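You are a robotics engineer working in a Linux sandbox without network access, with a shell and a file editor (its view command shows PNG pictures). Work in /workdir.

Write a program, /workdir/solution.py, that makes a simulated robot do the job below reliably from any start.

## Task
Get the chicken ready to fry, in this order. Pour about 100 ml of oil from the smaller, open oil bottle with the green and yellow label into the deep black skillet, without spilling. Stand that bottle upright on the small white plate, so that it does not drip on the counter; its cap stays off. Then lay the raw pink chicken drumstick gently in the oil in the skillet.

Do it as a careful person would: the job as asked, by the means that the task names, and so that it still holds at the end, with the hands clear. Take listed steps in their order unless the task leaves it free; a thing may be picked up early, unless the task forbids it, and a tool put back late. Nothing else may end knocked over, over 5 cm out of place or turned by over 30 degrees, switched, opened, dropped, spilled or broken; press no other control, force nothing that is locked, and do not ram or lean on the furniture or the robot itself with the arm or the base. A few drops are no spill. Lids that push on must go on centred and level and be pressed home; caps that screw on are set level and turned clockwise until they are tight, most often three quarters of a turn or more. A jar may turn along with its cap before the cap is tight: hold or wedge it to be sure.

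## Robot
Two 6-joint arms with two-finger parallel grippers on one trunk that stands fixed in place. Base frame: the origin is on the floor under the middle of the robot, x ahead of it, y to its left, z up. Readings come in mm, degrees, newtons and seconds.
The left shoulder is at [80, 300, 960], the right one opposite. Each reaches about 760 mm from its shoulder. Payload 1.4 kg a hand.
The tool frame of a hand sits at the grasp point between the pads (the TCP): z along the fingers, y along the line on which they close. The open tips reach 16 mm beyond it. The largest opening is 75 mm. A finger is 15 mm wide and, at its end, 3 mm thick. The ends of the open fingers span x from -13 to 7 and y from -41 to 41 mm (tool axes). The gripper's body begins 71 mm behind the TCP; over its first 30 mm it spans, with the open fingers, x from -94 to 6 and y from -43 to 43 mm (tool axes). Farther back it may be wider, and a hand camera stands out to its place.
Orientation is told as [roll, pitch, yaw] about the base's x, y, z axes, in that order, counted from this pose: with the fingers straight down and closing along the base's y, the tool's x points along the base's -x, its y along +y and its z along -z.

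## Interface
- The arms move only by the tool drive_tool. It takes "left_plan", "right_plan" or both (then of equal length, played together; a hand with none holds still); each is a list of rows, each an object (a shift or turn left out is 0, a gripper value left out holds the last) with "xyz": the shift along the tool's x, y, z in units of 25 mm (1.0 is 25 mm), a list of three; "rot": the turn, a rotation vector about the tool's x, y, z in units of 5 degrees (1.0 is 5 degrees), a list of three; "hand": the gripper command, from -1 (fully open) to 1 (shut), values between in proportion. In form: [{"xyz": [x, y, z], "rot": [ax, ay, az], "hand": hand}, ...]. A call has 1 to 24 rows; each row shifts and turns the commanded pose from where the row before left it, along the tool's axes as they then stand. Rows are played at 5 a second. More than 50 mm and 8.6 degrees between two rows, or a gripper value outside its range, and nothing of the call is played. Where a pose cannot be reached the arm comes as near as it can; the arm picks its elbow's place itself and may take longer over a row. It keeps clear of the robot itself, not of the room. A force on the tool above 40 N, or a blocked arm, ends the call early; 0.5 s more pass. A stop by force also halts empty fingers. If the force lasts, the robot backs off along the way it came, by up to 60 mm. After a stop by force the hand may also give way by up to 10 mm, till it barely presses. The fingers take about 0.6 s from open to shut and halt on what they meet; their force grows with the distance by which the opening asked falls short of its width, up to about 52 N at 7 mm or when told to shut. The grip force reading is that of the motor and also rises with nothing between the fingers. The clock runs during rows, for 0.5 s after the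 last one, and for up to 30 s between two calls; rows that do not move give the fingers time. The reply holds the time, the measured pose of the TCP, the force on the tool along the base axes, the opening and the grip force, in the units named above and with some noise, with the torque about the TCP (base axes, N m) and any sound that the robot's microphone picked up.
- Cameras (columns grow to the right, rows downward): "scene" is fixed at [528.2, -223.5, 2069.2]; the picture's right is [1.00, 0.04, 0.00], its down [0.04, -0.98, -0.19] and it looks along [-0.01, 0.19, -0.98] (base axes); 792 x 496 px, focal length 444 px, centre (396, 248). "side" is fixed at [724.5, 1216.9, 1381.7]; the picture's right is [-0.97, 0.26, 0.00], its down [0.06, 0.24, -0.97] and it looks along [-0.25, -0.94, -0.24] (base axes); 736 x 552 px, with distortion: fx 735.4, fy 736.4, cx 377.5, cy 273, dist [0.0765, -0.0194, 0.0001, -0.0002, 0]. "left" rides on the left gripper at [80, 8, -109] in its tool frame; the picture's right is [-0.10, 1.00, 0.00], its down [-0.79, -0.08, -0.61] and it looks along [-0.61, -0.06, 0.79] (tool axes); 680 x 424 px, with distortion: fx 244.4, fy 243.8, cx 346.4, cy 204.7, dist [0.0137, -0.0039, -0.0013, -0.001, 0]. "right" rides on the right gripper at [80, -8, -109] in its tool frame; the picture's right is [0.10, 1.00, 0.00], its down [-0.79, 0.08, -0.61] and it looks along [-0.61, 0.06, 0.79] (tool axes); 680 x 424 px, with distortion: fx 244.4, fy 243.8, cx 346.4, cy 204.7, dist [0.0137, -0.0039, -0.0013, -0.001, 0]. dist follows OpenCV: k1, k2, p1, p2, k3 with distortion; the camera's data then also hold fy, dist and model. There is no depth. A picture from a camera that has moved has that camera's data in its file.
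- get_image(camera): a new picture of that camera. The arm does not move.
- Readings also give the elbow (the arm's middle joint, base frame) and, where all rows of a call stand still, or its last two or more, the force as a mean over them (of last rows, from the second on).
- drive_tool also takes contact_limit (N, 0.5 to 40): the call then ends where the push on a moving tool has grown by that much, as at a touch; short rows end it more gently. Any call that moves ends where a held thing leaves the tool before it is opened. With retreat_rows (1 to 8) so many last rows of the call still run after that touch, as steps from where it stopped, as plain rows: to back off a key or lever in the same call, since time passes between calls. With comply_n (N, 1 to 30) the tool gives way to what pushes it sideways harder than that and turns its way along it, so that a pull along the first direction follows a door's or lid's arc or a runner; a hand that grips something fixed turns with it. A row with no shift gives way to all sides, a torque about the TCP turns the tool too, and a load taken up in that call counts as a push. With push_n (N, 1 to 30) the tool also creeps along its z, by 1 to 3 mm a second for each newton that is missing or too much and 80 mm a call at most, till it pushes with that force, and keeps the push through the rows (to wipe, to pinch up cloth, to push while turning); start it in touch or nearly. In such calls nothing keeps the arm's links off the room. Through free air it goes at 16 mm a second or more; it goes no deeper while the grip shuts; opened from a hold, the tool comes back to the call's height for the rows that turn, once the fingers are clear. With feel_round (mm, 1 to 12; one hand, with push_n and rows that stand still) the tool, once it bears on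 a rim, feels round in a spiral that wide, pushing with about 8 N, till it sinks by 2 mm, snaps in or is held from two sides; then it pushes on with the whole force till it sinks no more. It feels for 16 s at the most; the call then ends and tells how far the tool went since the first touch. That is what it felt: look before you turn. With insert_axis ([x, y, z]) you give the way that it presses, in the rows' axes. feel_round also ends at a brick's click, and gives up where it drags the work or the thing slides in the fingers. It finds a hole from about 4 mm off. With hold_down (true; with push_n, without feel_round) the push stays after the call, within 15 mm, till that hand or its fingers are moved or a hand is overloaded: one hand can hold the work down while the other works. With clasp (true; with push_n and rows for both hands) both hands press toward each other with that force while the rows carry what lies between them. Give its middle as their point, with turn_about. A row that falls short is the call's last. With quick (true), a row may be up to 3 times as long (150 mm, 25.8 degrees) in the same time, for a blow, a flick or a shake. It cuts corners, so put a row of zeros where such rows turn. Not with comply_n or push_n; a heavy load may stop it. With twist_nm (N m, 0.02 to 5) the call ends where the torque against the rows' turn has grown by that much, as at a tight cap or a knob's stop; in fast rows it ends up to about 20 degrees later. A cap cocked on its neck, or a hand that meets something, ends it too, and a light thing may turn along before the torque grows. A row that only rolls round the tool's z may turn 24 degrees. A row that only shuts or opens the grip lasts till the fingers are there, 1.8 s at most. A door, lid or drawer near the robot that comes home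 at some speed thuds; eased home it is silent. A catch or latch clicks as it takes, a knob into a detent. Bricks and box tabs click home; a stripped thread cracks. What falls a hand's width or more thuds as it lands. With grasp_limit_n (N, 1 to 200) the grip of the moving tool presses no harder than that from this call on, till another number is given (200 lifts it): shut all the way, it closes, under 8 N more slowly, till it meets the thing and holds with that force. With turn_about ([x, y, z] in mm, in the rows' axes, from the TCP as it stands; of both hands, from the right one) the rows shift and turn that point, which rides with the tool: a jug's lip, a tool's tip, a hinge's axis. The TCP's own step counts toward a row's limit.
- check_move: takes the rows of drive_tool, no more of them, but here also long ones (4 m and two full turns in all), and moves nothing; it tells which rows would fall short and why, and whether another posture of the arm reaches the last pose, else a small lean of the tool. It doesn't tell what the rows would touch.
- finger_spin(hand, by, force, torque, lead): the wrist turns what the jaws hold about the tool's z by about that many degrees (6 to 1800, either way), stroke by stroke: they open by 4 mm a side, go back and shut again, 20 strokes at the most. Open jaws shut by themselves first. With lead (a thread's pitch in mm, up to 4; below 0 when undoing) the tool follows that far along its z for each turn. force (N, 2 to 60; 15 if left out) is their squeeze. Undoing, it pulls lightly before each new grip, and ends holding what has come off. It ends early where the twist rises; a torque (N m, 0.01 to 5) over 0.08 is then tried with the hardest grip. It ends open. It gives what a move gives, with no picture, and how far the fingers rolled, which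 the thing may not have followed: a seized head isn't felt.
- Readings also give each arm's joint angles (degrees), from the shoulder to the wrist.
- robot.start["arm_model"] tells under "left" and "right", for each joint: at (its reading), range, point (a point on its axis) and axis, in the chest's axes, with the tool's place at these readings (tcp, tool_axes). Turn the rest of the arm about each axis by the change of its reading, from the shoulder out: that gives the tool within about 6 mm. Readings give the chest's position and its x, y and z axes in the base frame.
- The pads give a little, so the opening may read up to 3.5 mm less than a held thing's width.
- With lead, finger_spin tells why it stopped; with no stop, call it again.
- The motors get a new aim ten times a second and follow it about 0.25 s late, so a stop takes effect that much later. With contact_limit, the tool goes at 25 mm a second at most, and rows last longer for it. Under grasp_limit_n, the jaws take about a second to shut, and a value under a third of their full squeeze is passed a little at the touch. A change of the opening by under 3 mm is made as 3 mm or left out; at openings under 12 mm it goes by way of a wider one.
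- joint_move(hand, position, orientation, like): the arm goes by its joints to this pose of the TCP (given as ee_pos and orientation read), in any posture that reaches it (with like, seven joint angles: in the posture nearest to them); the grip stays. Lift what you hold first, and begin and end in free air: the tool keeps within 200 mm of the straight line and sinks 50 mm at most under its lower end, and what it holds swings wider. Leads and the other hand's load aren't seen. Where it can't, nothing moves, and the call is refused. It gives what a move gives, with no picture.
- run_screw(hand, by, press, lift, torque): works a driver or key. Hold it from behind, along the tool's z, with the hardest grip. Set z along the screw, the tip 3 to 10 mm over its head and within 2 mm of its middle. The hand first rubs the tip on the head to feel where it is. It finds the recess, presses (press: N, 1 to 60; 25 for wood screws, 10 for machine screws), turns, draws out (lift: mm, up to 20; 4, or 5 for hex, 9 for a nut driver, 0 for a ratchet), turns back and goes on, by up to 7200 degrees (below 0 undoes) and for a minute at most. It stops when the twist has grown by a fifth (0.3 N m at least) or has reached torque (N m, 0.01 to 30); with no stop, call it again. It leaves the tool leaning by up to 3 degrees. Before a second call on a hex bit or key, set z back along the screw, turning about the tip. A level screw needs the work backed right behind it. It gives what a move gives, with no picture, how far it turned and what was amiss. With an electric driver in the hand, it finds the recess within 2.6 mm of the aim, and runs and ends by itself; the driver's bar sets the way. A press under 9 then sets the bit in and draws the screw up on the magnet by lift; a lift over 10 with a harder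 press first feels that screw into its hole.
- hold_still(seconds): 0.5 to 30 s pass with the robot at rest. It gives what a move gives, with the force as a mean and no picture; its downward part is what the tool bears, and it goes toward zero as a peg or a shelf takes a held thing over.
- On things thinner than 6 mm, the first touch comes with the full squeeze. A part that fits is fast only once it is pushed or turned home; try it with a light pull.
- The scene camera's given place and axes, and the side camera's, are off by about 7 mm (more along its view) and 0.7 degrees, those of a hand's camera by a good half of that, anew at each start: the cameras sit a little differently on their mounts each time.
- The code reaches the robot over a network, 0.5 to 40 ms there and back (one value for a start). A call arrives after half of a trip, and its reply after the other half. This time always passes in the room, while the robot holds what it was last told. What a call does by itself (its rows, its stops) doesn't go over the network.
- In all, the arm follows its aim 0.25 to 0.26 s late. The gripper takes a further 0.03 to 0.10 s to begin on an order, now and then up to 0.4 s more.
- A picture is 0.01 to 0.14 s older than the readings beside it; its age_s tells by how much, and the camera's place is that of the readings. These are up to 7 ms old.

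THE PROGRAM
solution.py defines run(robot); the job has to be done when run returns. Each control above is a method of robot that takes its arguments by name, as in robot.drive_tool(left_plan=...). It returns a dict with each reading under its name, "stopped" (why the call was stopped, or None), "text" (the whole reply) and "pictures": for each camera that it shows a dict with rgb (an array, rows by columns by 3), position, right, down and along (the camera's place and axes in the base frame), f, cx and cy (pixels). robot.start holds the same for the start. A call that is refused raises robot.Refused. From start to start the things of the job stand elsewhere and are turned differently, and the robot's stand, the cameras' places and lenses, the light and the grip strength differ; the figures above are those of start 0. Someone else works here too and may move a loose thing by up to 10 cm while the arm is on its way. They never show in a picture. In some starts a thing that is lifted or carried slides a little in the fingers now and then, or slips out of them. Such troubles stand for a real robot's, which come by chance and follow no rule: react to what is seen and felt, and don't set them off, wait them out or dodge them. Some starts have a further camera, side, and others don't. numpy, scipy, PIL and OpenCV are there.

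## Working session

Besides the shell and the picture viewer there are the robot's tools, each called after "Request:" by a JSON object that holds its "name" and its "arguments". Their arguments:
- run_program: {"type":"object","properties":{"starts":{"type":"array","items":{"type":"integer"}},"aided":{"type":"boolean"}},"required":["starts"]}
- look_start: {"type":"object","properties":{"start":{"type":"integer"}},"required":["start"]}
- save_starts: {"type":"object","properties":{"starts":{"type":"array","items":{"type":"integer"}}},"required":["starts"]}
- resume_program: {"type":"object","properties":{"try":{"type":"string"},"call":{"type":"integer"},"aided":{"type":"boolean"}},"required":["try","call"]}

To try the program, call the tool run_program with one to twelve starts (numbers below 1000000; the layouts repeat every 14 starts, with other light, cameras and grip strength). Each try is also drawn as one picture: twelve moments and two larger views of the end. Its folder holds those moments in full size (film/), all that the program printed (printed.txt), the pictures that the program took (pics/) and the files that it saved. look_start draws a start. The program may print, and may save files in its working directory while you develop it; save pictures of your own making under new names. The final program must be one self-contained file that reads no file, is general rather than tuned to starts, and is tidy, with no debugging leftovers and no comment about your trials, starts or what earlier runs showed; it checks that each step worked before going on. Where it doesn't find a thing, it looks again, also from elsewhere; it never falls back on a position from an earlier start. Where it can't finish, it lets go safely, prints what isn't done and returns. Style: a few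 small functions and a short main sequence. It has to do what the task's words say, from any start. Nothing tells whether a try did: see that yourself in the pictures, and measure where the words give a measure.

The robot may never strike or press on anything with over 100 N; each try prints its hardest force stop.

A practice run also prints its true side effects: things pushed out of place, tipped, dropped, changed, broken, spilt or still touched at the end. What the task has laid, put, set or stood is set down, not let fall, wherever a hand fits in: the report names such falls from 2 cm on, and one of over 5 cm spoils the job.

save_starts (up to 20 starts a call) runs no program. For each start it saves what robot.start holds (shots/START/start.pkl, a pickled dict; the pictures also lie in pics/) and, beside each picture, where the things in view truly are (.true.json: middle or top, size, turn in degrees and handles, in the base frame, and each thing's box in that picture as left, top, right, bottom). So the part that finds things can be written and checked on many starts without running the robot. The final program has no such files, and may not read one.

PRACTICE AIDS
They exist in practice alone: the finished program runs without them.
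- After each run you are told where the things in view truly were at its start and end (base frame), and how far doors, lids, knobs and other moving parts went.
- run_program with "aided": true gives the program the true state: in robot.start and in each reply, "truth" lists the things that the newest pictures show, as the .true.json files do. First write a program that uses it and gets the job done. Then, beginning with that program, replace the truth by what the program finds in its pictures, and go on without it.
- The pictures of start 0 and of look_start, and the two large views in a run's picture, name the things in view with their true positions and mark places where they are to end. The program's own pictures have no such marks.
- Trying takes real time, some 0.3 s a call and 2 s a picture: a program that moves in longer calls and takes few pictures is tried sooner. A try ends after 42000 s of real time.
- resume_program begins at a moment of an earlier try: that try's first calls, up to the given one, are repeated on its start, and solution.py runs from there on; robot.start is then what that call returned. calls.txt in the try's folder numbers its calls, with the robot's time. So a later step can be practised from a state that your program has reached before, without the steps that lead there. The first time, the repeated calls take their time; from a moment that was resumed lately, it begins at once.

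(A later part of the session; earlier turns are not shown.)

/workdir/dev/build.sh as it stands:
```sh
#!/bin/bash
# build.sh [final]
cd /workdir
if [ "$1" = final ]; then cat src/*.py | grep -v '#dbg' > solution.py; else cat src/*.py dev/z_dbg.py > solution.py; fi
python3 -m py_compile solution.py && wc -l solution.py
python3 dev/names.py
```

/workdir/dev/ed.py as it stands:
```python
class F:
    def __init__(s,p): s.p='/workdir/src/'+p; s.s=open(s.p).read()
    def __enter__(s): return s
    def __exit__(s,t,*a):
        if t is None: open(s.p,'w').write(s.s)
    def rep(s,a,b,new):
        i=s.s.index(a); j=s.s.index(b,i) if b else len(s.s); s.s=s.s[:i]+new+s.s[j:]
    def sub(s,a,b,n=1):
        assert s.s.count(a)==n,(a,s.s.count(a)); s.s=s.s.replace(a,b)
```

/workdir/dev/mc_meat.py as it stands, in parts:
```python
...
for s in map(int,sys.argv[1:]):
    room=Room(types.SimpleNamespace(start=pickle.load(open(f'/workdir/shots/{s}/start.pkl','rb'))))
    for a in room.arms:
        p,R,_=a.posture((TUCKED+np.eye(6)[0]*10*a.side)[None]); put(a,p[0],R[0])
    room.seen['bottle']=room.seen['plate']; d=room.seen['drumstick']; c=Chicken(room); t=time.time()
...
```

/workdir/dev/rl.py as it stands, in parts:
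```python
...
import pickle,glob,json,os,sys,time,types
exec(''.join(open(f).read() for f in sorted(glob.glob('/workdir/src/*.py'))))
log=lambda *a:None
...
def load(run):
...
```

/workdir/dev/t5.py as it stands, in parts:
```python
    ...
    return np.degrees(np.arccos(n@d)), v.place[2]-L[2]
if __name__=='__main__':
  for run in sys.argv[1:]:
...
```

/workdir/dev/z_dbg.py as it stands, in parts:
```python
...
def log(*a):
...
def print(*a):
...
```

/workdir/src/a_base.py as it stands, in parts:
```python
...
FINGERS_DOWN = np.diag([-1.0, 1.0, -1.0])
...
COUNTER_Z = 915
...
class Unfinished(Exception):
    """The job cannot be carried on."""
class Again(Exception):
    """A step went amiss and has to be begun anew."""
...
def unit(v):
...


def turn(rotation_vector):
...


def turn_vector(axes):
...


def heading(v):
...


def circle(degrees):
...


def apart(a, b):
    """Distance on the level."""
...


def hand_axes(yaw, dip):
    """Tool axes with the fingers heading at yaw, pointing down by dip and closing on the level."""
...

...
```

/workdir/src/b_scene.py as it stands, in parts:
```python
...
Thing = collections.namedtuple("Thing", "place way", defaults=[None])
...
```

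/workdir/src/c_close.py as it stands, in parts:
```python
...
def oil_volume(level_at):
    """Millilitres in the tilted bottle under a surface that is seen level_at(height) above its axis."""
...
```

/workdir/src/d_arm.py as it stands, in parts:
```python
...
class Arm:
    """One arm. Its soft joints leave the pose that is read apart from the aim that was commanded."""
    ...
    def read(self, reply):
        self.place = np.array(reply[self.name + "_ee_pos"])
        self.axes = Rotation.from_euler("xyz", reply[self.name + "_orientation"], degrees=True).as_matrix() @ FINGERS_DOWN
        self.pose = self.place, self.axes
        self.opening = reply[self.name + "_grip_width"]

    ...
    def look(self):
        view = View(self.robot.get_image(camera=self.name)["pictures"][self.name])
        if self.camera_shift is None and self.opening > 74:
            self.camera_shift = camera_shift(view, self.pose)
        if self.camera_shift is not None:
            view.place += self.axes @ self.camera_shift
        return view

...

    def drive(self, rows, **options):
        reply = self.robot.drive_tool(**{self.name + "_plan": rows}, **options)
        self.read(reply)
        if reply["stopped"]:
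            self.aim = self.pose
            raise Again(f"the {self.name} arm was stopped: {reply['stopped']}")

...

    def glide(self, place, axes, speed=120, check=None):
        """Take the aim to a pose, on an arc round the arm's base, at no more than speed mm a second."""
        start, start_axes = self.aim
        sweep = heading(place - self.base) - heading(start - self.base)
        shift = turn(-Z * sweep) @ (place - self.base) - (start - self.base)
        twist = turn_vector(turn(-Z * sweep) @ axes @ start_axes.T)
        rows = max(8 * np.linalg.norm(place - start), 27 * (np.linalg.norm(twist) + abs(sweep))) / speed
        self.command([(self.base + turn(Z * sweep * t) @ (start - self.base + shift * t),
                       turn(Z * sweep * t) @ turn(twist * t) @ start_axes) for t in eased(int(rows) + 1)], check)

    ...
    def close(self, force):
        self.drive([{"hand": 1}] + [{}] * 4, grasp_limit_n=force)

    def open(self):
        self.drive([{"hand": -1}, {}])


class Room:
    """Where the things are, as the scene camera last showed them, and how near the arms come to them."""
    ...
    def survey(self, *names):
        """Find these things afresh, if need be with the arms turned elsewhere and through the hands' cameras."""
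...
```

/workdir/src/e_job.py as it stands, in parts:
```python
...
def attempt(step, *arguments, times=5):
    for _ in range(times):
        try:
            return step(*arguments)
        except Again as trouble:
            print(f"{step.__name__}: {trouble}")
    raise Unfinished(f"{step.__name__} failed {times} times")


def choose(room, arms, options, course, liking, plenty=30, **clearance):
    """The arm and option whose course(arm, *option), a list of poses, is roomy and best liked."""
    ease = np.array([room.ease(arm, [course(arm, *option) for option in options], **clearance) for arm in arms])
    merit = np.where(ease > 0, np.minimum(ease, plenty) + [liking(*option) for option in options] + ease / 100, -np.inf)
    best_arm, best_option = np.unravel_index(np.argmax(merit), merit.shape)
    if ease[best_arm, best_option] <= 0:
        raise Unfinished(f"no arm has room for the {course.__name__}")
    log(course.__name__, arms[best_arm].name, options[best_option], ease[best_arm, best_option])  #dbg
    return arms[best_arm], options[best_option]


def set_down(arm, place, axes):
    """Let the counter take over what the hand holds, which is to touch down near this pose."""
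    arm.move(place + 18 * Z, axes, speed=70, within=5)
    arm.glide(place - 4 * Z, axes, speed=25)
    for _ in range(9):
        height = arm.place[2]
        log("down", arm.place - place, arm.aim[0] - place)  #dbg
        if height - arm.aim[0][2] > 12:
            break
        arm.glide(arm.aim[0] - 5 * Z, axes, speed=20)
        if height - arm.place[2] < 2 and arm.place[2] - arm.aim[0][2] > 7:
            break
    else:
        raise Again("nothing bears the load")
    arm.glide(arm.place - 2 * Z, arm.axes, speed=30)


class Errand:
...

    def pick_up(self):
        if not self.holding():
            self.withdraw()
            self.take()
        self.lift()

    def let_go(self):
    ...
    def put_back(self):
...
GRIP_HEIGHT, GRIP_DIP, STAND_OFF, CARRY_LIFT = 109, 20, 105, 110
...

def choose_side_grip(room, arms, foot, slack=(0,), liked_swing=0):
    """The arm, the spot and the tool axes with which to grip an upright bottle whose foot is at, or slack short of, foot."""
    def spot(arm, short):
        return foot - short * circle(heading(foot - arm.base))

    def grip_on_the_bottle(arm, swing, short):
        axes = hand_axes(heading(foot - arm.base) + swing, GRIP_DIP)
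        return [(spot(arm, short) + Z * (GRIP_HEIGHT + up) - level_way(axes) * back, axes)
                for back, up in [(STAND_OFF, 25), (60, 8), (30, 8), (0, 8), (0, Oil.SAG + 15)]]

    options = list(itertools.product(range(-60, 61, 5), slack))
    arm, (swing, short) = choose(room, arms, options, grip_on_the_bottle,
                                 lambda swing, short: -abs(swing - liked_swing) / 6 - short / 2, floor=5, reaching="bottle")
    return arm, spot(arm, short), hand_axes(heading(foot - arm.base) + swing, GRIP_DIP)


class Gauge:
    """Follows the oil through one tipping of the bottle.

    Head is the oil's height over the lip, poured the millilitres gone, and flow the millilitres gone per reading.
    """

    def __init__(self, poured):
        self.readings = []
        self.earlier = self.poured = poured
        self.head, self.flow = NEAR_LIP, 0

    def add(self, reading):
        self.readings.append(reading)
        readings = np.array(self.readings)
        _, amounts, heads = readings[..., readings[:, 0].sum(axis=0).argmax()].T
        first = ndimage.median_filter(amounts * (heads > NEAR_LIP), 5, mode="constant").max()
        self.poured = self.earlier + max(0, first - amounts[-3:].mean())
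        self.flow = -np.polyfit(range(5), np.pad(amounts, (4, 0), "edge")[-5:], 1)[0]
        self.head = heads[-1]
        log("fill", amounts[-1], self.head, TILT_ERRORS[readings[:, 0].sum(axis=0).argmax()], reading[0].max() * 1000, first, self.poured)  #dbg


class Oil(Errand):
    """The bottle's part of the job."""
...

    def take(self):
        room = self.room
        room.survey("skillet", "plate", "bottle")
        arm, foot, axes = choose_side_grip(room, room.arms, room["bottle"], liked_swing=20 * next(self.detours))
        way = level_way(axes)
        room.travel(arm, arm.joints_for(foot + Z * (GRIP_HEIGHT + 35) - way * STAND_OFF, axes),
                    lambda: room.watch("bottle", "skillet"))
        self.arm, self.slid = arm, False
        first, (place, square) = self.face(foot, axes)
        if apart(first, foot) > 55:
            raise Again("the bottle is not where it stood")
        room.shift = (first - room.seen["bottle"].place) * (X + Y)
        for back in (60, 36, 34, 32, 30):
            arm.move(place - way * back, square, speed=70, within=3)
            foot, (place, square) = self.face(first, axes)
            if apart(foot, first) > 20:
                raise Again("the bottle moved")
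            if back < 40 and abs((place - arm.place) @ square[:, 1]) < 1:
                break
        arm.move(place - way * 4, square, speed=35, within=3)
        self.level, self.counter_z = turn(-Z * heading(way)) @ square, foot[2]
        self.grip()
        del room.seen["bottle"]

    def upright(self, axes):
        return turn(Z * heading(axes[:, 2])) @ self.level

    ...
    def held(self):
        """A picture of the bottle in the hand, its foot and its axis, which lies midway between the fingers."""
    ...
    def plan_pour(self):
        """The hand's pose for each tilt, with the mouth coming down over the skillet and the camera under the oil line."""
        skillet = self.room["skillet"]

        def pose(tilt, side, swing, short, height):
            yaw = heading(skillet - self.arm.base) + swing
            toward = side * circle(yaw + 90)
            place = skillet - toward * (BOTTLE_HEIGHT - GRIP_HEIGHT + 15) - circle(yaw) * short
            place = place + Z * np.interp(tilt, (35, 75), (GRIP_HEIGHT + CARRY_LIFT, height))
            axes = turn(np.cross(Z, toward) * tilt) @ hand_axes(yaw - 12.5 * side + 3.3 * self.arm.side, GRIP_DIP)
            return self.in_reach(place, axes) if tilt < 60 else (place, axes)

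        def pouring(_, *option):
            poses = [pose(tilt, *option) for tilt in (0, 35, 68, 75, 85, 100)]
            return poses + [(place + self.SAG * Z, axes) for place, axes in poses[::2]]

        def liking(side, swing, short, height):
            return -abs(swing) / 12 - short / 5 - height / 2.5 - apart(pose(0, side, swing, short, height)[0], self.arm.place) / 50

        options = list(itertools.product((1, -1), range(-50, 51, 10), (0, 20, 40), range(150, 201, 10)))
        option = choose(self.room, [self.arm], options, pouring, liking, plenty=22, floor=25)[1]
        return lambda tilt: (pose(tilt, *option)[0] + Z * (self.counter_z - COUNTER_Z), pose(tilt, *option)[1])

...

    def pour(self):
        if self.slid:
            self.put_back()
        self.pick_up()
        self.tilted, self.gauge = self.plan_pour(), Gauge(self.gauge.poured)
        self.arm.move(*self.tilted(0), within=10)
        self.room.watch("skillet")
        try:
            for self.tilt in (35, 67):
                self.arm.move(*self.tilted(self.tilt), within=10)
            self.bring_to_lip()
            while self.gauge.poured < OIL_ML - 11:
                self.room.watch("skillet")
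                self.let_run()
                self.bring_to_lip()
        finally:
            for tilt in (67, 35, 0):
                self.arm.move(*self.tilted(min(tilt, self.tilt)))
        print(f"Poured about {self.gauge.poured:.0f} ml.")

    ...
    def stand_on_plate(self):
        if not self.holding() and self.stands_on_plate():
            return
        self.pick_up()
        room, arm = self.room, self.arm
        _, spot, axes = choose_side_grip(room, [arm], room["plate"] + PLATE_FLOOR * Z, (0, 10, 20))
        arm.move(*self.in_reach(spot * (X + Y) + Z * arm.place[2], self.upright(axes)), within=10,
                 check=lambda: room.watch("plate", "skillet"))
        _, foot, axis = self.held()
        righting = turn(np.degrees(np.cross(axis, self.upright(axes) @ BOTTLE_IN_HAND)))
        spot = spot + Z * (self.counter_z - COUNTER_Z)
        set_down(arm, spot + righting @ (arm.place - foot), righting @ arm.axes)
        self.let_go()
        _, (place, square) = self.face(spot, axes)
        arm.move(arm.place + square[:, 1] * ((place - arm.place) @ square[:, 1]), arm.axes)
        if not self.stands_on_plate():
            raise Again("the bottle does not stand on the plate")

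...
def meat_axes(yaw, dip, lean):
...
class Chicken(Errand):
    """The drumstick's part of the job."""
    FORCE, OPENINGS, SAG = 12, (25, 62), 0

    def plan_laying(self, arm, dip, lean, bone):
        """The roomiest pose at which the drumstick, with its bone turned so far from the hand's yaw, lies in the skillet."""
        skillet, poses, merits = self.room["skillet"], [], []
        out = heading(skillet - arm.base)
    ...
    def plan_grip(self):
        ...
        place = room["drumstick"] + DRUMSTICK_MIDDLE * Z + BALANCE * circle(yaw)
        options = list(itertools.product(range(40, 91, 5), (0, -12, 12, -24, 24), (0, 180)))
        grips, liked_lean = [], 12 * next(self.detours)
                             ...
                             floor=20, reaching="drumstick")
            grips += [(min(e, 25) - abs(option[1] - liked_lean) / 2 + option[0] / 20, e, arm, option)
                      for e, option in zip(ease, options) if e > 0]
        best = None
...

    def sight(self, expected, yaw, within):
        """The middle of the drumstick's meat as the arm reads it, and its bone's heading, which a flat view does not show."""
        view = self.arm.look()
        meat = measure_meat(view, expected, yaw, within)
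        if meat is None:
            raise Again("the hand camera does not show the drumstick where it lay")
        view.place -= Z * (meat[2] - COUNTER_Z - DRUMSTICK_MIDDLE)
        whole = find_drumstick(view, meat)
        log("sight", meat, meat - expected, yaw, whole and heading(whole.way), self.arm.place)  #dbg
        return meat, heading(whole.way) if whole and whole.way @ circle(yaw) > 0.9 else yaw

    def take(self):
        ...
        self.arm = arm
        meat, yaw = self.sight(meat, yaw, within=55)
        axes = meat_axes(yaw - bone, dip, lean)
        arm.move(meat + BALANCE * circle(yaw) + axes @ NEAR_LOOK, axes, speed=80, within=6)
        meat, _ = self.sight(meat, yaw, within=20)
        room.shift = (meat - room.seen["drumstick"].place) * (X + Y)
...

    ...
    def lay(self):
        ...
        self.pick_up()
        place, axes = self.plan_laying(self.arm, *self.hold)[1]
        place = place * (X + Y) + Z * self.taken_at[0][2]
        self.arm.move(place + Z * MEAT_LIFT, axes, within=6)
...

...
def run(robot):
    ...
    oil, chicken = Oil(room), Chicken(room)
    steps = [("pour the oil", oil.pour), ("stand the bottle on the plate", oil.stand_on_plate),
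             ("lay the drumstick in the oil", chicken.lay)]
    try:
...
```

```bash
cd /workdir; PYTHONPATH=dev python3 - <<'E'
from ed import F
with F('e_job.py') as f:
    f.rep("    def sight(self","    def take(self):\n        room = self.room\n        room.survey(\"skillet\", \"drum",'''    def sight(self, expected, yaw, within):
        """The middle of the drumstick's meat as the arm reads it."""
        meat = measure_meat(self.arm.look(), expected, yaw, within)
        if meat is None:
            raise Again("the hand camera does not show the drumstick where it lay")
        log("sight", meat - expected, yaw)  #dbg
        return meat

''')
    f.sub('''        meat, yaw = self.sight(meat, yaw, within=55)
        axes = meat_axes(yaw - bone, dip, lean)
''','''        meat = self.sight(meat, yaw, within=50)
''')
    f.sub("meat, _ = self.sight(meat, yaw, within=20)","meat = self.sight(meat, yaw, within=22)")
    f.sub('''    def pour(self):
        if self.slid:
            self.put_back()
''','''    def pour(self):
''')
    f.sub('''    def upright(self, axes):''','''    def pick_up(self):
        if self.slid:
            self.put_back()
        super().pick_up()

    def upright(self, axes):''')
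E
cat > dev/mock.py <<'E'
"""mock.py first last : kinematic mock with random troubles"""
import sys,pickle,glob,types,traceback,collections
G={'log':lambda *a:None}
exec(''.join(open(f).read() for f in sorted(glob.glob('/workdir/src/*.py'))),G); globals().update({k:v for k,v in G.items() if k!='__name__'})
try: LAY=pickle.load(open('/workdir/dev/lay.pkl','rb'))
except Exception:
    LAY=[]
    for s in range(14):
        st=pickle.load(open(f'/workdir/shots/{s}/start.pkl','rb')); r=Room(types.SimpleNamespace(start=st))
        LAY.append(({k:v for k,v in st.items() if k!='pictures'},{k:tuple(v) for k,v in r.seen.items()}))
    pickle.dump(LAY,open('/workdir/dev/lay.pkl','wb'))
class V:
    def __init__(s,p): s.place=np.zeros(3); s.rgb=np.zeros((2,2,3))
    def project(s,p): return np.zeros(2)
class W:
    Refused=type('Refused',(Exception,),{})
    def __init__(s,seed,kind):
        s.rng=r=np.random.default_rng(seed); st,th=LAY[seed%14]; s.start=dict(st,pictures={'scene':0}); s.th={k:Thing(v[0].copy(),v[1]) for k,v in th.items()}
        s.cmd={}; s.open={}; s.held=None; s.ml=s.ml0=r.uniform(290,430); s.n=0; s.kind=kind; s.done=False; s.note=''
        for n in('left','right'):
            a=Arm(s,n); s.cmd[n]=a.pose; s.open[n]=75
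        s.at=r.integers(5,150); s.dist=r.uniform(60,260)
    def pose(s,n):
        p,R=s.cmd[n]
        if s.held and s.held[0]==n:
            low=(p+R@s.held[2])[2]-COUNTER_Z
            if low<0: p=p-Z*low
        return p,R
    def reply(s,stopped=None):
        d=dict(stopped=stopped)
        for n in s.cmd:
            p,R=s.pose(n); d[n+'_ee_pos']=p; d[n+'_orientation']=Rotation.from_matrix(R@FINGERS_DOWN).as_euler('xyz',degrees=True); d[n+'_grip_width']=s.open[n]
            if stopped: s.cmd[n]=p,R
        return d
    def bottle(s):
        if s.held and s.held[1]=='bottle':
            p,R=s.pose(s.held[0]); return p+R@s.held[2],R@s.held[3]
        return s.th['bottle'].place,Z
    def head(s):
        sl=-np.tan(np.arcsin(min(s.bottle()[1][2],.9))); h=np.arange(-400,30,.5)
        return np.interp(s.ml,oil_volume(lambda z:h-13+sl*(z-233)),h)
    def release(s,scatter=0):
        n,k,o,w=s.held; p,R=s.pose(n); s.held=None
        s.th[k]=Thing((p+R@o+s.rng.normal(size=3)*scatter)*(X+Y)+Z*COUNTER_Z,None if k=='bottle' else turn(Z*s.rng.normal()*scatter*1.5)@unit(R@w*(X+Y)))
    def hold_still(s,seconds): return s.reply()
    def get_image(s,camera): return {'pictures':{camera:0}}
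    def shove(s,k):
        rad=dict(skillet=135,plate=100,bottle=35,drumstick=45); fwd=LAY[s.seed%14][1]['drumstick'][1]; edge=LAY[s.seed%14][1]['drumstick'][0]@fwd-80
        for _ in range(200):
            d=circle(s.rng.uniform(0,360))*s.rng.uniform(40,100); p=s.th[k].place+d
            if all(apart(p,s.th[o].place)>rad[k]+rad[o]+5 for o in rad if o!=k and not(s.held and s.held[1]==o)) and p@fwd-rad[k]*.7>edge:
                s.th[k]=Thing(p,s.th[k].way); s.note='%s by %s'%(k,d[:2].round()); return
    def drive_tool(s,grasp_limit_n=None,**pl):
        (n,rows),=pl.items(); n=n[:-5]; s.n+=1; assert 1<=len(rows)<=24 and s.n<1500
        for r in rows:
            if np.linalg.norm(r.get('xyz',0))>2 or np.linalg.norm(r.get('rot',0))*5>8.6: s.note+=' LONGROW'; raise s.Refused('long row')
        if s.kind=='refuse' and s.n==s.at: raise s.Refused('test')
        for r in rows:
            p,R=s.cmd[n]; s.cmd[n]=p,R=p+R@np.array(r.get('xyz',[0,0,0]))*25,R@turn(np.array(r.get('rot',[0,0,0.]))*5)
            if r.get('hand')==-1:
                s.open[n]=75
                if s.held and s.held[0]==n:
                    if (p+R@s.held[2])[2]>COUNTER_Z+10: s.note+=' DROP'
                    s.release()
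            if r.get('hand')==1 and not s.held:
                s.open[n]=0
                for k,h,o in(('bottle',109,65),('drumstick',23,47)):
                    t=s.th[k]
                    if np.linalg.norm(t.place+Z*h-p)<25: s.held=(n,k,R.T@(t.place-p),R.T@(Z if k=='bottle' else t.way)); s.open[n]=o
            if not s.done:
                k=s.kind.split()
                if k[0]=='move' and np.linalg.norm(s.th[k[1]].place+Z*100-p)<s.dist+(60 if k[2]!='-' else 0) and (s.held[1] if s.held else '-')==k[2] and s.n>6 and (k[1]!='plate' or s.ml<s.ml0-50) and (k[1]!='drumstick' or s.ml<s.ml0-50):
                    s.shove(k[1]); s.done=True
                if k[0]=='slip' and s.held and s.held[1]==k[1] and (p+R@s.held[2])[2]>COUNTER_Z+80:
                    s.release(20); s.open[n]=0; s.done=True; s.note='yaw %.0f'%heading(s.th['drumstick'].way); return s.reply('slip')
                if k[0]=='stop' and s.n==s.at and s.rng.random()<.4: s.done=True; return s.reply('force')
        if s.held and s.held[1]=='bottle' and s.bottle()[1][2]<.5 and s.head()>1:
            f,a=s.bottle(); s.ml-=s.head()**2/7
            if apart(f+233*a,s.th['skillet'].place)>120 and 'SPILL' not in s.note: s.note+=' SPILL'
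        return s.reply()
KINDS=['move bottle -','move drumstick -','move skillet bottle','move skillet drumstick','move plate bottle','slip bottle','slip drumstick','stop','refuse']
if __name__=='__main__':
  kinds=[k for k in KINDS if len(sys.argv)<4 or sys.argv[3] in k]; tally=collections.Counter()
  for seed in range(int(sys.argv[1]),int(sys.argv[2])):
    kind=kinds[seed//14%len(kinds)]; w=W(seed,kind); w.seed=seed; out=[]
    G.update(View=V,camera_shift=lambda *a:np.zeros(3),print=out.append,
      measure_bottle=lambda v,e,*a:w.bottle() if np.linalg.norm(w.bottle()[0]-e)<150 else None,
      measure_oil=lambda *a:(np.full(160,.02),np.full(160,w.ml+w.rng.normal()*4),np.full(160,w.head()+w.rng.normal()*.7)),
      measure_meat=lambda v,e,y,within:(m if np.linalg.norm((m:=w.th['drumstick'].place+23*Z)-e)<within else None))
    G['FINDERS'].update({k:(lambda v,near=None,k=k:w.th[k]) for k in w.th})
    try: G['run'](w)
    except Exception: out.append('CRASH '+traceback.format_exc()[-400:])
    ok=abs(w.ml0-w.ml-100)<16 and apart(w.th['bottle'].place,w.th['plate'].place)<35 and apart(w.th['drumstick'].place,w.th['skillet'].place)<90 and not w.held and not any(x in w.note for x in('SPILL','DROP','LONG'))
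    if kind=='refuse': ok=not w.held and not w.note and len([o for o in out if 'Poured' not in o])<=1
    tally[kind,ok]+=1
    if not ok: print(seed,'L%d'%(seed%14),kind,w.note,'ml %.0f'%(w.ml0-w.ml),[o for o in dict.fromkeys(out) if 'Poured' not in o and 'moved' not in o],flush=True)
  print({k:'%d/%d'%(tally[k,True],tally[k,True]+tally[k,False]) for k in kinds})
E
export OMP_NUM_THREADS=1 OPENBLAS_NUM_THREADS=1; time (timeout 560 python3 dev/mock.py 0 126 > dev/o1.txt 2>&1 & timeout 560 python3 dev/mock.py 126 252 > dev/o2.txt 2>&1; wait); cat dev/o1.txt dev/o2.txt | sed 's/stand the bottle on the plate/B/; s/lay the drumstick in the oil/C/; s/pour the oil/A/' | cut -c1-330
```

```text
<string>:835: RuntimeWarning: invalid value encountered in arccos
4 L4 move bottle - bottle by [67. 37.] ml 0 ['Not done: A, B, C (no arm has room for the grip_on_the_bottle).']
13 L13 move bottle - bottle by [ 73. -25.] ml 0 ['Not done: A, B, C (no arm has room for the grip_on_the_bottle).']
41 L13 move skillet bottle skillet by [ 42. -81.] ml 95 ['Not done: C (no arm can bring the drumstick to the skillet).']
55 L13 move skillet drumstick skillet by [ 62. -57.] ml 87 ['lay: the drumstick does not lie in the skillet', 'Not done: C (no arm can bring the drumstick to the skillet).']
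67 L11 move plate bottle plate by [69. 43.] ml 100 ['Not done: B, C (no arm has room for the grip_on_the_bottle).']
75 L5 slip bottle yaw 2 ml 94 ['pour: the right arm was stopped: slip', 'Not done: B, C (no arm has room for the grip_on_the_bottle).']
79 L9 slip bottle yaw 4 ml 98 ['pour: the right arm was stopped: slip', 'Not done: B, C (no arm has room for the grip_on_the_bottle).']
116 L4 refuse  ml 92 ['Not done: B, C (test).', 'put_back: the right arm did not arrive']
119 L7 refuse  ml 101 ['Not done: C (test).', 'put_back: the left arm did not arrive']
120 L8 refuse  ml 82 ['Not done: A, B, C (test).', 'put_back: the right arm did not arrive']
125 L13 refuse  DROP ml 0 ['Not done: A, B, C (test).']
{'move bottle -': '12/14', 'move drumstick -': '14/14', 'move skillet bottle': '13/14', 'move skillet drumstick': '13/14', 'move plate bottle': '13/14', 'slip bottle': '12/14', 'slip drumstick': '14/14', 'stop': '14/14', 'refuse': '10/14'}
<string>:835: RuntimeWarning: invalid value encountered in arccos
139 L13 move bottle - bottle by [87. 44.] ml 0 ['Not done: A, B, C (no arm has room for the grip_on_the_bottle).']
152 L12 move drumstick - drumstick by [99. -6.] ml 89 ['Not done: C (no arm can bring the drumstick to the skillet).']
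167 L13 move skillet bottle skillet by [49. 73.] ml 0 ['Not done: A, B, C (no arm has room for the pouring).']
181 L13 move skillet drumstick skillet by [ 64. -22.] ml 98 []
193 L11 move plate bottle plate by [65. 36.] ml 98 ['Not done: B, C (no arm has room for the grip_on_the_bottle).']
201 L5 slip bottle yaw 2 ml 95 ['pour: the right arm was stopped: slip', 'Not done: B, C (no arm has room for the grip_on_the_bottle).']
206 L10 slip bottle yaw 1 ml 89 ['pour: the right arm was stopped: slip', 'Not done: B, C (no arm has room for the grip_on_the_bottle).']
238 L0 refuse  ml 91 ['Not done: A, B, C (test).', 'put_back: the right arm does not follow', 'The hand is not clear (put_back failed 5 times).', 'put_back: the right arm did not arrive']
244 L6 refuse  ml 91 ['Not done: C (test).', 'put_back: the left arm did not arrive']
{'move bottle -': '13/14', 'move drumstick -': '13/14', 'move skillet bottle': '13/14', 'move skillet drumstick': '13/14', 'move plate bottle': '13/14', 'slip bottle': '12/14', 'slip drumstick': '14/14', 'stop': '14/14', 'refuse': '12/14'}
real	5m3.170s
user	9m44.275s
sys	0m7.972s
```

```bash
cd /workdir && PYTHONPATH=dev python3 - <<'E'
from ed import F
with F('d_arm.py') as f:
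    f.rep("    def drive(self","    def glide(self",'''    def drive(self, rows, aim, **options):
        reply = self.robot.drive_tool(**{self.name + "_plan": rows}, **options)
        self.read(reply)
        self.aim = self.pose if reply["stopped"] else aim
        if reply["stopped"]:
            raise Again(reply["stopped"])

    def command(self, aims, check=None):
        """Play these aims; check, if given, is called after every hand's breadth of the way."""
        rows, last = [], self.aim
        for count, (place, axes) in enumerate(itertools.starmap(self.drawn_in, aims), 1):
            rows.append({"xyz": ((place - last[0]) @ last[1] / 25).tolist(),
                         "rot": (turn_vector(last[1].T @ axes) / 5).tolist()})
            last = place, axes
            if len(rows) == 24 or count == len(aims) or (check and np.linalg.norm(place - self.aim[0]) > 110):
                self.drive(rows, last)
                rows = []
                if check:
                    check()

''')
    f.sub("[{}] * 4, grasp_limit_n","[{}] * 4, self.aim, grasp_limit_n")
    f.sub('self.drive([{"hand": -1}, {}])','self.drive([{"hand": -1}, {}], self.aim)')
with F('e_job.py') as f:
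    f.rep("def choose(room","def set_down",'''def choose(room, arm, options, course, liking, plenty=30, **clearance):
    """The option whose course(*option), a list of poses, is roomy and best liked."""
    ease = room.ease(arm, [course(*option) for option in options], **clearance)
    if ease.max() <= 0:
        raise Unfinished(f"the {arm.name} arm has no room for the {course.__name__}")
    merit = np.where(ease > 0, np.minimum(ease, plenty) + [liking(*option) for option in options] + ease / 100, -np.inf)
    log(course.__name__, arm.name, options[np.argmax(merit)], ease[np.argmax(merit)])  #dbg
    return options[np.argmax(merit)]


''')
    f.rep("def choose_side_grip","class Gauge",'''def choose_side_grip(room, arm, foot, slack=(0,), liked_swing=0):
    """The spot and the tool axes with which to hold an upright bottle whose foot is at, or slack short of, foot."""
    out = heading(foot - arm.base)

    def approach(swing, short):
        return [(foot - short * circle(out) - back * circle(out + swing) + Z * (GRIP_HEIGHT + up), hand_axes(out + swing, GRIP_DIP))
                for back, up in [(STAND_OFF, 25), (60, 8), (30, 8), (0, 8), (0, Oil.SAG + 5)]]

    swing, short = choose(room, arm, list(itertools.product(range(-60, 61, 5), slack)), approach,
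                          lambda swing, short: -abs(swing - liked_swing) / 6 - short / 2, floor=5, reaching="bottle")
    return foot - short * circle(out), hand_axes(out + swing, GRIP_DIP)


''')
    f.sub('''        arm, foot, axes = choose_side_grip(room, room.arms, room["bottle"], liked_swing=20 * next(self.detours))
''','''        arm = min(room.arms, key=lambda arm: max(apart(room[name], arm.base) for name in ("bottle", "plate")))
        foot, axes = choose_side_grip(room, arm, room["bottle"], liked_swing=20 * next(self.detours))
''')
    f.sub("_, spot, axes = choose_side_grip(room, [arm],","spot, axes = choose_side_grip(room, arm,")
    f.sub("def pouring(_, *option):","def pouring(*option):")
    f.sub("choose(self.room, [self.arm], options, pouring, liking, plenty=22, floor=25)[1]","choose(self.room, self.arm, options, pouring, liking, plenty=22, floor=25)")
    f.sub("(0, 20, 40), range(150, 201, 10)","(0, 20, 40, 60), range(150, 201, 10)")
    f.sub('''        place, axes = self.plan_laying(self.arm, *self.hold)[1]
''','''        ease, (place, axes) = self.plan_laying(self.arm, *self.hold)
        log("laying ease", ease)  #dbg
        if ease < -5:
            self.put_back()
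            raise Again("the skillet is out of reach with this grip")
''')
    f.sub("range(40, 91, 5), (0, -12, 12, -24, 24), (0, 180)","range(35, 91, 5), (0, -12, 12, -24, 24), (0, -20, 20, 180, 160, 200)")
    f.sub('''            grips += [(min(e, 25) - abs(option[1] - liked_lean) / 2 + option[0] / 20, e, arm, option)
                      for e, option in zip(ease, options) if e > 0]''','''            grips += [(min(e, 25) - abs(lean - liked_lean) / 2 + dip / 20 - 25 * (bone % 180 > 0), e, arm, (dip, lean, bone))
                      for e, (dip, lean, bone) in zip(ease, options) if e > 0]''')
E
sed -i 's/(TUCKED+np.eye(6)\[0\]\*10\*a.side)/(TUCKED*(a.side,1,1,1,1,1.))/' dev/mc_meat.py; dev/build.sh; export OMP_NUM_THREADS=1 OPENBLAS_NUM_THREADS=1;  (timeout 550 python3 dev/mc_meat.py 0 > dev/o1.txt 2>&1 & timeout 550 python3 dev/mc_meat.py 13 > dev/o2.txt 2>&1; wait); cat dev/o1.txt dev/o2.txt
```

```text
1121 solution.py
unused: []
0 home: l55,0,0:25 l50,12,0:24 l50,-12,0:24 l65,-24,0:20 l55,12,180:7 l50,-12,180:6 l50,0,180:6 l55,12,180:7 l55,-12,180:7 l65,24,0:20 l50,12,0:24 l55,0,0:25 
0 far: l50,0,0:25 l50,0,0:25 l50,-12,0:24 l65,-24,20:20 l65,24,180:11 l50,12,180:6 l50,0,180:6 l50,-12,180:6 l65,-24,180:11 l60,24,-20:24 l65,24,0:20 l50,12,0:24 
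0 left: l55,0,0:25 l50,12,0:24 l50,-12,0:24 l65,-24,0:20 l65,24,180:11 l50,0,180:6 l50,0,180:6 l55,12,180:7 l55,-12,180:7 l65,-24,180:11 l65,24,0:20 l50,0,0:25 
0 pan: -- -- -- -- -- -- -- -- -- -- -- -- 
0.3 s each
13 home: l45,-12,0:13 l45,12,0:13 l45,-12,0:13 l45,-24,20:14 l45,24,160:7 l45,24,160:7 l45,-24,200:7 l45,-24,200:7 l45,-24,200:7 l45,24,-20:14 l45,12,0:13 l45,-12,0:13 
13 far: l45,24,0:15 l45,-24,0:15 l45,-24,20:14 -- l45,24,160:7 -- -- -- l45,-24,200:7 -- l45,24,-20:14 l45,24,0:15 
13 left: l45,-12,0:13 l45,12,0:13 l45,-12,0:13 l45,-24,0:15 l45,24,160:7 l45,24,160:7 l45,24,160:7 l45,-24,200:7 l45,-24,200:7 l45,-24,200:7 l45,24,0:15 l45,12,0:13 
13 pan: -- -- -- -- -- -- -- -- -- -- -- -- 
0.5 s each
```

```bash
cd /workdir && cat dev/build.sh && wc -l src/*.py && cat src/a_base.py src/b_scene.py
```

```text
#!/bin/bash
# build.sh [final]
cd /workdir
if [ "$1" = final ]; then cat src/*.py | grep -v '#dbg' > solution.py; else cat src/*.py dev/z_dbg.py > solution.py; fi
python3 -m py_compile solution.py && wc -l solution.py
python3 dev/names.py
  100 src/a_base.py
  120 src/b_scene.py
  156 src/c_close.py
  256 src/d_arm.py
  449 src/e_job.py
 1081 total
"""Pour 100 ml of oil into the skillet, stand the bottle on the plate, lay the drumstick in the oil.

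Lengths are in mm and angles in degrees. A pose is a pair (position, 3 x 3 axes).
"""
import collections
import itertools

import cv2
import numpy as np
from scipy import ndimage, optimize
from scipy.spatial.transform import Rotation

X, Y, Z = np.eye(3)
FINGERS_DOWN = np.diag([-1.0, 1.0, -1.0])

OIL_ML = 100
COUNTER_Z = 915
SKILLET_RADIUS, SKILLET_FLOOR_RADIUS, SKILLET_HEIGHT = 135, 114, 67
PLATE_RADIUS, PLATE_HEIGHT, PLATE_FLOOR = 100, 20, 8
DRUMSTICK_LENGTH, DRUMSTICK_MIDDLE = 128, 23
DRUMSTICK_WIDTHS = (32, 49, 52, 46, 35, 23, 21, 26)
MEAT_RADII = np.array([34, 26.5, 19])
BOTTLE_RADIUS, BOTTLE_HEIGHT = 35, 233
LABEL_FOOT, GREEN_TOP, LABEL_TOP, RING_HEIGHT, RING_RADIUS = 45, 66, 130, 214, 16
BOTTLE_BORE = (2, 6, 150, 160, 177, 205, 233), (29, 33.2, 33.2, 32, 26, 13.2, 13)
GAUGE_GAIN, TILT_ERRORS = 1.08, np.arange(-8, 8, 0.1)
FINGER_EDGES = np.array([[(-15.8, 39.6, 15.3), (-46.6, 41, -20.6)], [(-0.4, 43.1, 26.6), (1.1, 46.6, 3)],
                         [(1.6, 46, -2.4), (1.5, 57.5, -31.8)]])


class Unfinished(Exception):
    """The job cannot be carried on."""


    """A step went amiss and has to be begun anew."""


# ---------------------------------------------------------------- geometry

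def unit(v):
    return v / np.linalg.norm(v, axis=-1, keepdims=True)


def turn(rotation_vector):
    return cv2.Rodrigues(np.radians(rotation_vector))[0]


def turn_vector(axes):
    return Rotation.from_matrix(axes).as_rotvec(degrees=True)


def heading(v):
    return np.degrees(np.arctan2(v[1], v[0]))


def circle(degrees):
    a = np.radians(degrees)
    return np.stack([np.cos(a), np.sin(a), np.zeros_like(a)], axis=-1)


def apart(a, b):
    """Distance on the level."""
    return np.linalg.norm((a - b)[..., :2], axis=-1)


def hand_axes(yaw, dip):
    """Tool axes with the fingers heading at yaw, pointing down by dip and closing on the level."""
    return turn(Z * yaw) @ turn(Y * (dip - 90)) @ FINGERS_DOWN


class View:
    """A picture together with its camera."""

    def __init__(self, picture):
        self.rgb = picture["rgb"].astype(np.float32)
        self.place = np.array(picture["position"], float)
        self.axes = np.array([picture["right"], picture["down"], picture["along"]], float).T
        self.focal = np.array([picture["f"], picture.get("fy", picture["f"])])
        self.centre = np.array([picture["cx"], picture["cy"]]) - 0.5
        self.dist = np.array(picture.get("dist", np.zeros(5)), float)

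    def project(self, points):
        v = (points - self.place) @ self.axes
        x, y = np.moveaxis(np.clip(v[..., :2] / np.maximum(v[..., 2:], 1), -2, 2), -1, 0)
        k1, k2, p1, p2, k3 = self.dist
        r = np.minimum(x * x + y * y, 3)
        gain = 1 + r * (k1 + r * (k2 + r * k3))
        bent = [x * gain + 2 * p1 * x * y + p2 * (r + 2 * x * x), y * gain + 2 * p2 * x * y + p1 * (r + 2 * y * y)]
        return np.stack(bent, axis=-1) * self.focal + self.centre

    def rays(self, pixels):
        flat = cv2.undistortPoints(((pixels - self.centre) / self.focal)[:, None], np.eye(3), self.dist)[:, 0]
        return unit(np.c_[flat, np.ones(len(flat))] @ self.axes.T)

    def colours(self, pixels):
        """Colours at a rows x columns x 2 array of pixels; NaN outside the picture."""
        return cv2.remap(self.rgb, pixels.astype(np.float32), None, cv2.INTER_LINEAR, borderValue=(np.nan,) * 3)


# ---------------------------------------------------------------- finding things from above

Thing = collections.namedtuple("Thing", "place way", defaults=[None])


class Plan:
    """A picture redrawn as a map of the plane at some height over the counter, with the counter's colour as 1."""

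    def __init__(self, view, height, near, cell=2.5):
        middle, half = ((450, 0), (550, 950)) if near is None else (near, (280, 280))
        xs, ys = (np.arange(m - h, m + h, cell) for m, h in zip(middle, half))
        self.cell, self.near = cell, near
        self.points = np.stack(np.broadcast_arrays(xs[:, None], ys, COUNTER_Z), axis=-1)
        self.rgb = np.nan_to_num(view.colours(view.project(self.points + Z * height))) / counter_colour(view)
        self.grey = self.rgb.mean(axis=2)

    def ring_mean(self, values, inner, outer, component=None):
        """Mean of the values over a ring round each cell, weighted by a component of the outward direction if asked."""
        steps = np.arange(-(outer // self.cell), outer // self.cell + 1) * self.cell
        offsets = np.meshgrid(steps, steps, indexing="ij")
        radius = np.hypot(*offsets)
        ring = (radius >= inner) & (radius <= outer)
        kernel = ring / ring.sum() * (1 if component is None else offsets[component] / np.maximum(radius, 1))
        return cv2.filter2D(values.astype(np.float32), -1, kernel, borderType=cv2.BORDER_CONSTANT)

    def outline(self, values, radius, slope):
        """How much of the circle round each cell is an edge where the values rise outward, from -1 to 1."""
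        rise = np.gradient(cv2.GaussianBlur(values, (0, 0), 0.8), self.cell)
        size = np.hypot(*rise) + slope
        return sum(self.ring_mean(rise[i] / size, radius - self.cell, radius + self.cell, i) for i in (0, 1))

    def peak(self, score, least):
        """The best place, if it is good enough; less will do for a thing that was near before, as an arm may half hide it."""
        if self.near is not None:
            score, least = score * (apart(self.points, self.near) < 135), 0.65 * least
        best = np.unravel_index(np.argmax(score), score.shape)
        return Thing(self.points[best]) if score[best] >= least else None


def roughness(grey, size):
    mean = cv2.blur(grey, (size, size))
    return np.sqrt(np.maximum(cv2.blur(grey * grey, (size, size)) - mean * mean, 0))


def counter_colour(view):
    """Mean colour of the speckled counter, which takes out the camera's gain and colour cast."""
    speckle = cv2.erode(roughness(view.rgb.mean(axis=2), 5), np.ones((15, 15), np.uint8))
    return np.median(cv2.blur(view.rgb, (9, 9))[speckle >= np.percentile(speckle, 90)], axis=0)


def find_skillet(view, near=None):
    """Middle of the black disc of the skillet's size."""
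    plan = Plan(view, SKILLET_HEIGHT, near)
    wall = plan.ring_mean(plan.grey < 0.4, SKILLET_RADIUS - 15, SKILLET_RADIUS - 3)
    shade = cv2.GaussianBlur(np.minimum(plan.grey, 0.6), (0, 0), 2)
    skillet = plan.peak(wall * plan.outline(shade, SKILLET_RADIUS, 0.005), 0.42)
    return skillet and Thing(skillet.place, find_handle(view, skillet.place))


def find_handle(view, skillet):
    """Direction of the skillet's handle: a dark bar with a lighter ground on both sides."""
    ways = circle(np.arange(0, 360, 1.0))
    bars = skillet + Z * 76 + ways[:, None] * np.arange(170, 310, 5)[:, None]
    middle, one_side, other_side = (view.colours(view.project(bars + np.cross(Z, ways)[:, None] * shift)).mean(axis=2)
                                    for shift in (0, -22, 22))
    contrast = np.log((np.minimum(one_side, other_side) + 10) / (middle + 10))
    return ways[np.argmax(ndimage.uniform_filter1d(np.nan_to_num(contrast).mean(axis=1), 4, mode="wrap"))]


def find_plate(view, near=None):
    """Middle of the smooth white disc of the small plate's size."""
    plan = Plan(view, PLATE_HEIGHT, near)
    cream = cv2.blur(plan.grey - plan.rgb[..., 2], (5, 5))
    china = (plan.grey > 0.9) & (roughness(plan.grey, 5) < 0.04) & (cream < 0.05 * plan.grey)
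    inside = plan.ring_mean(china, 45, PLATE_RADIUS - 10)
    return plan.peak(np.sqrt(np.abs(inside)) * plan.outline(-plan.grey, PLATE_RADIUS - 1, 0.005), 0.36)


def find_bottle(view, near=None, lifted=0):
    """The point of the counter under the open bottle's yellow neck ring."""
    plan = Plan(view, RING_HEIGHT + lifted, near, cell=1.5)
    light = plan.rgb[..., :2].min(axis=2)
    yellow = np.clip(light - plan.rgb[..., 2], 0, 1)
    ridge = sum(sign * plan.outline(yellow + light / 2, RING_RADIUS - 2.5 * sign, 0.02) for sign in (1, -1)) / 2
    return plan.peak(ridge * plan.ring_mean(yellow > 0.2, RING_RADIUS - 1.5, RING_RADIUS + 1.5), 0.33)


def drumstick_fit(points, cell):
    """How badly a patch fits the drumstick's outline; the middle of its meat and the way to its bone."""
    middle = points.mean(axis=0)
    way = np.linalg.svd(points - middle, full_matrices=False)[2][0]
    way = way if (((points - middle) @ way) ** 3).sum() > 0 else -way
    along = (points - middle) @ way
    widths = np.histogram(along, len(DRUMSTICK_WIDTHS))[0] * cell ** 2 * len(DRUMSTICK_WIDTHS) / np.ptp(along)
    scale = widths.sum() / sum(DRUMSTICK_WIDTHS)
    misfit = (np.abs(np.log((widths / scale + 1) / DRUMSTICK_WIDTHS)).mean() * 2
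              + abs(np.log(np.ptp(along) / DRUMSTICK_LENGTH)) + abs(np.log(scale)) / 2)
    return misfit, Thing(middle - 15 * way, way)


def find_drumstick(view, near=None):
    """The patch, light on a dark ground or else pink, that is most like a drumstick."""
    plan = Plan(view, DRUMSTICK_MIDDLE, near, cell=2 if near is None else 1)
    red, green, blue = np.moveaxis(cv2.GaussianBlur(plan.rgb, (0, 0), 1.5 / plan.cell), 2, 0)
    light = [(red > level) & (red > 0.85 * blue) for level in (0.4, 0.7)]
    pink = [(red > 0.35) & (red > ratio * green) & (red > ratio * blue) for ratio in (1.06, 1.12)]
    fits = [(0.35 if near is None else 0.5, None)]
    for mask in light + pink:
        labels, _ = ndimage.label(ndimage.binary_opening(mask, iterations=round(3 / plan.cell)))
        for label, box in enumerate(ndimage.find_objects(labels), 1):
            if 80 < max(labels[box].shape) * plan.cell < 170:
                patch = ndimage.binary_fill_holes(labels[box] == label)
                if green[box][patch].mean() < 1.45 * blue[box][patch].mean():
                    fits.append(drumstick_fit(plan.points[box][patch], plan.cell))
    return min(fits, key=lambda fit: fit[0])[1]


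FINDERS = {"skillet": find_skillet, "plate": find_plate, "bottle": find_bottle, "drumstick": find_drumstick}
```

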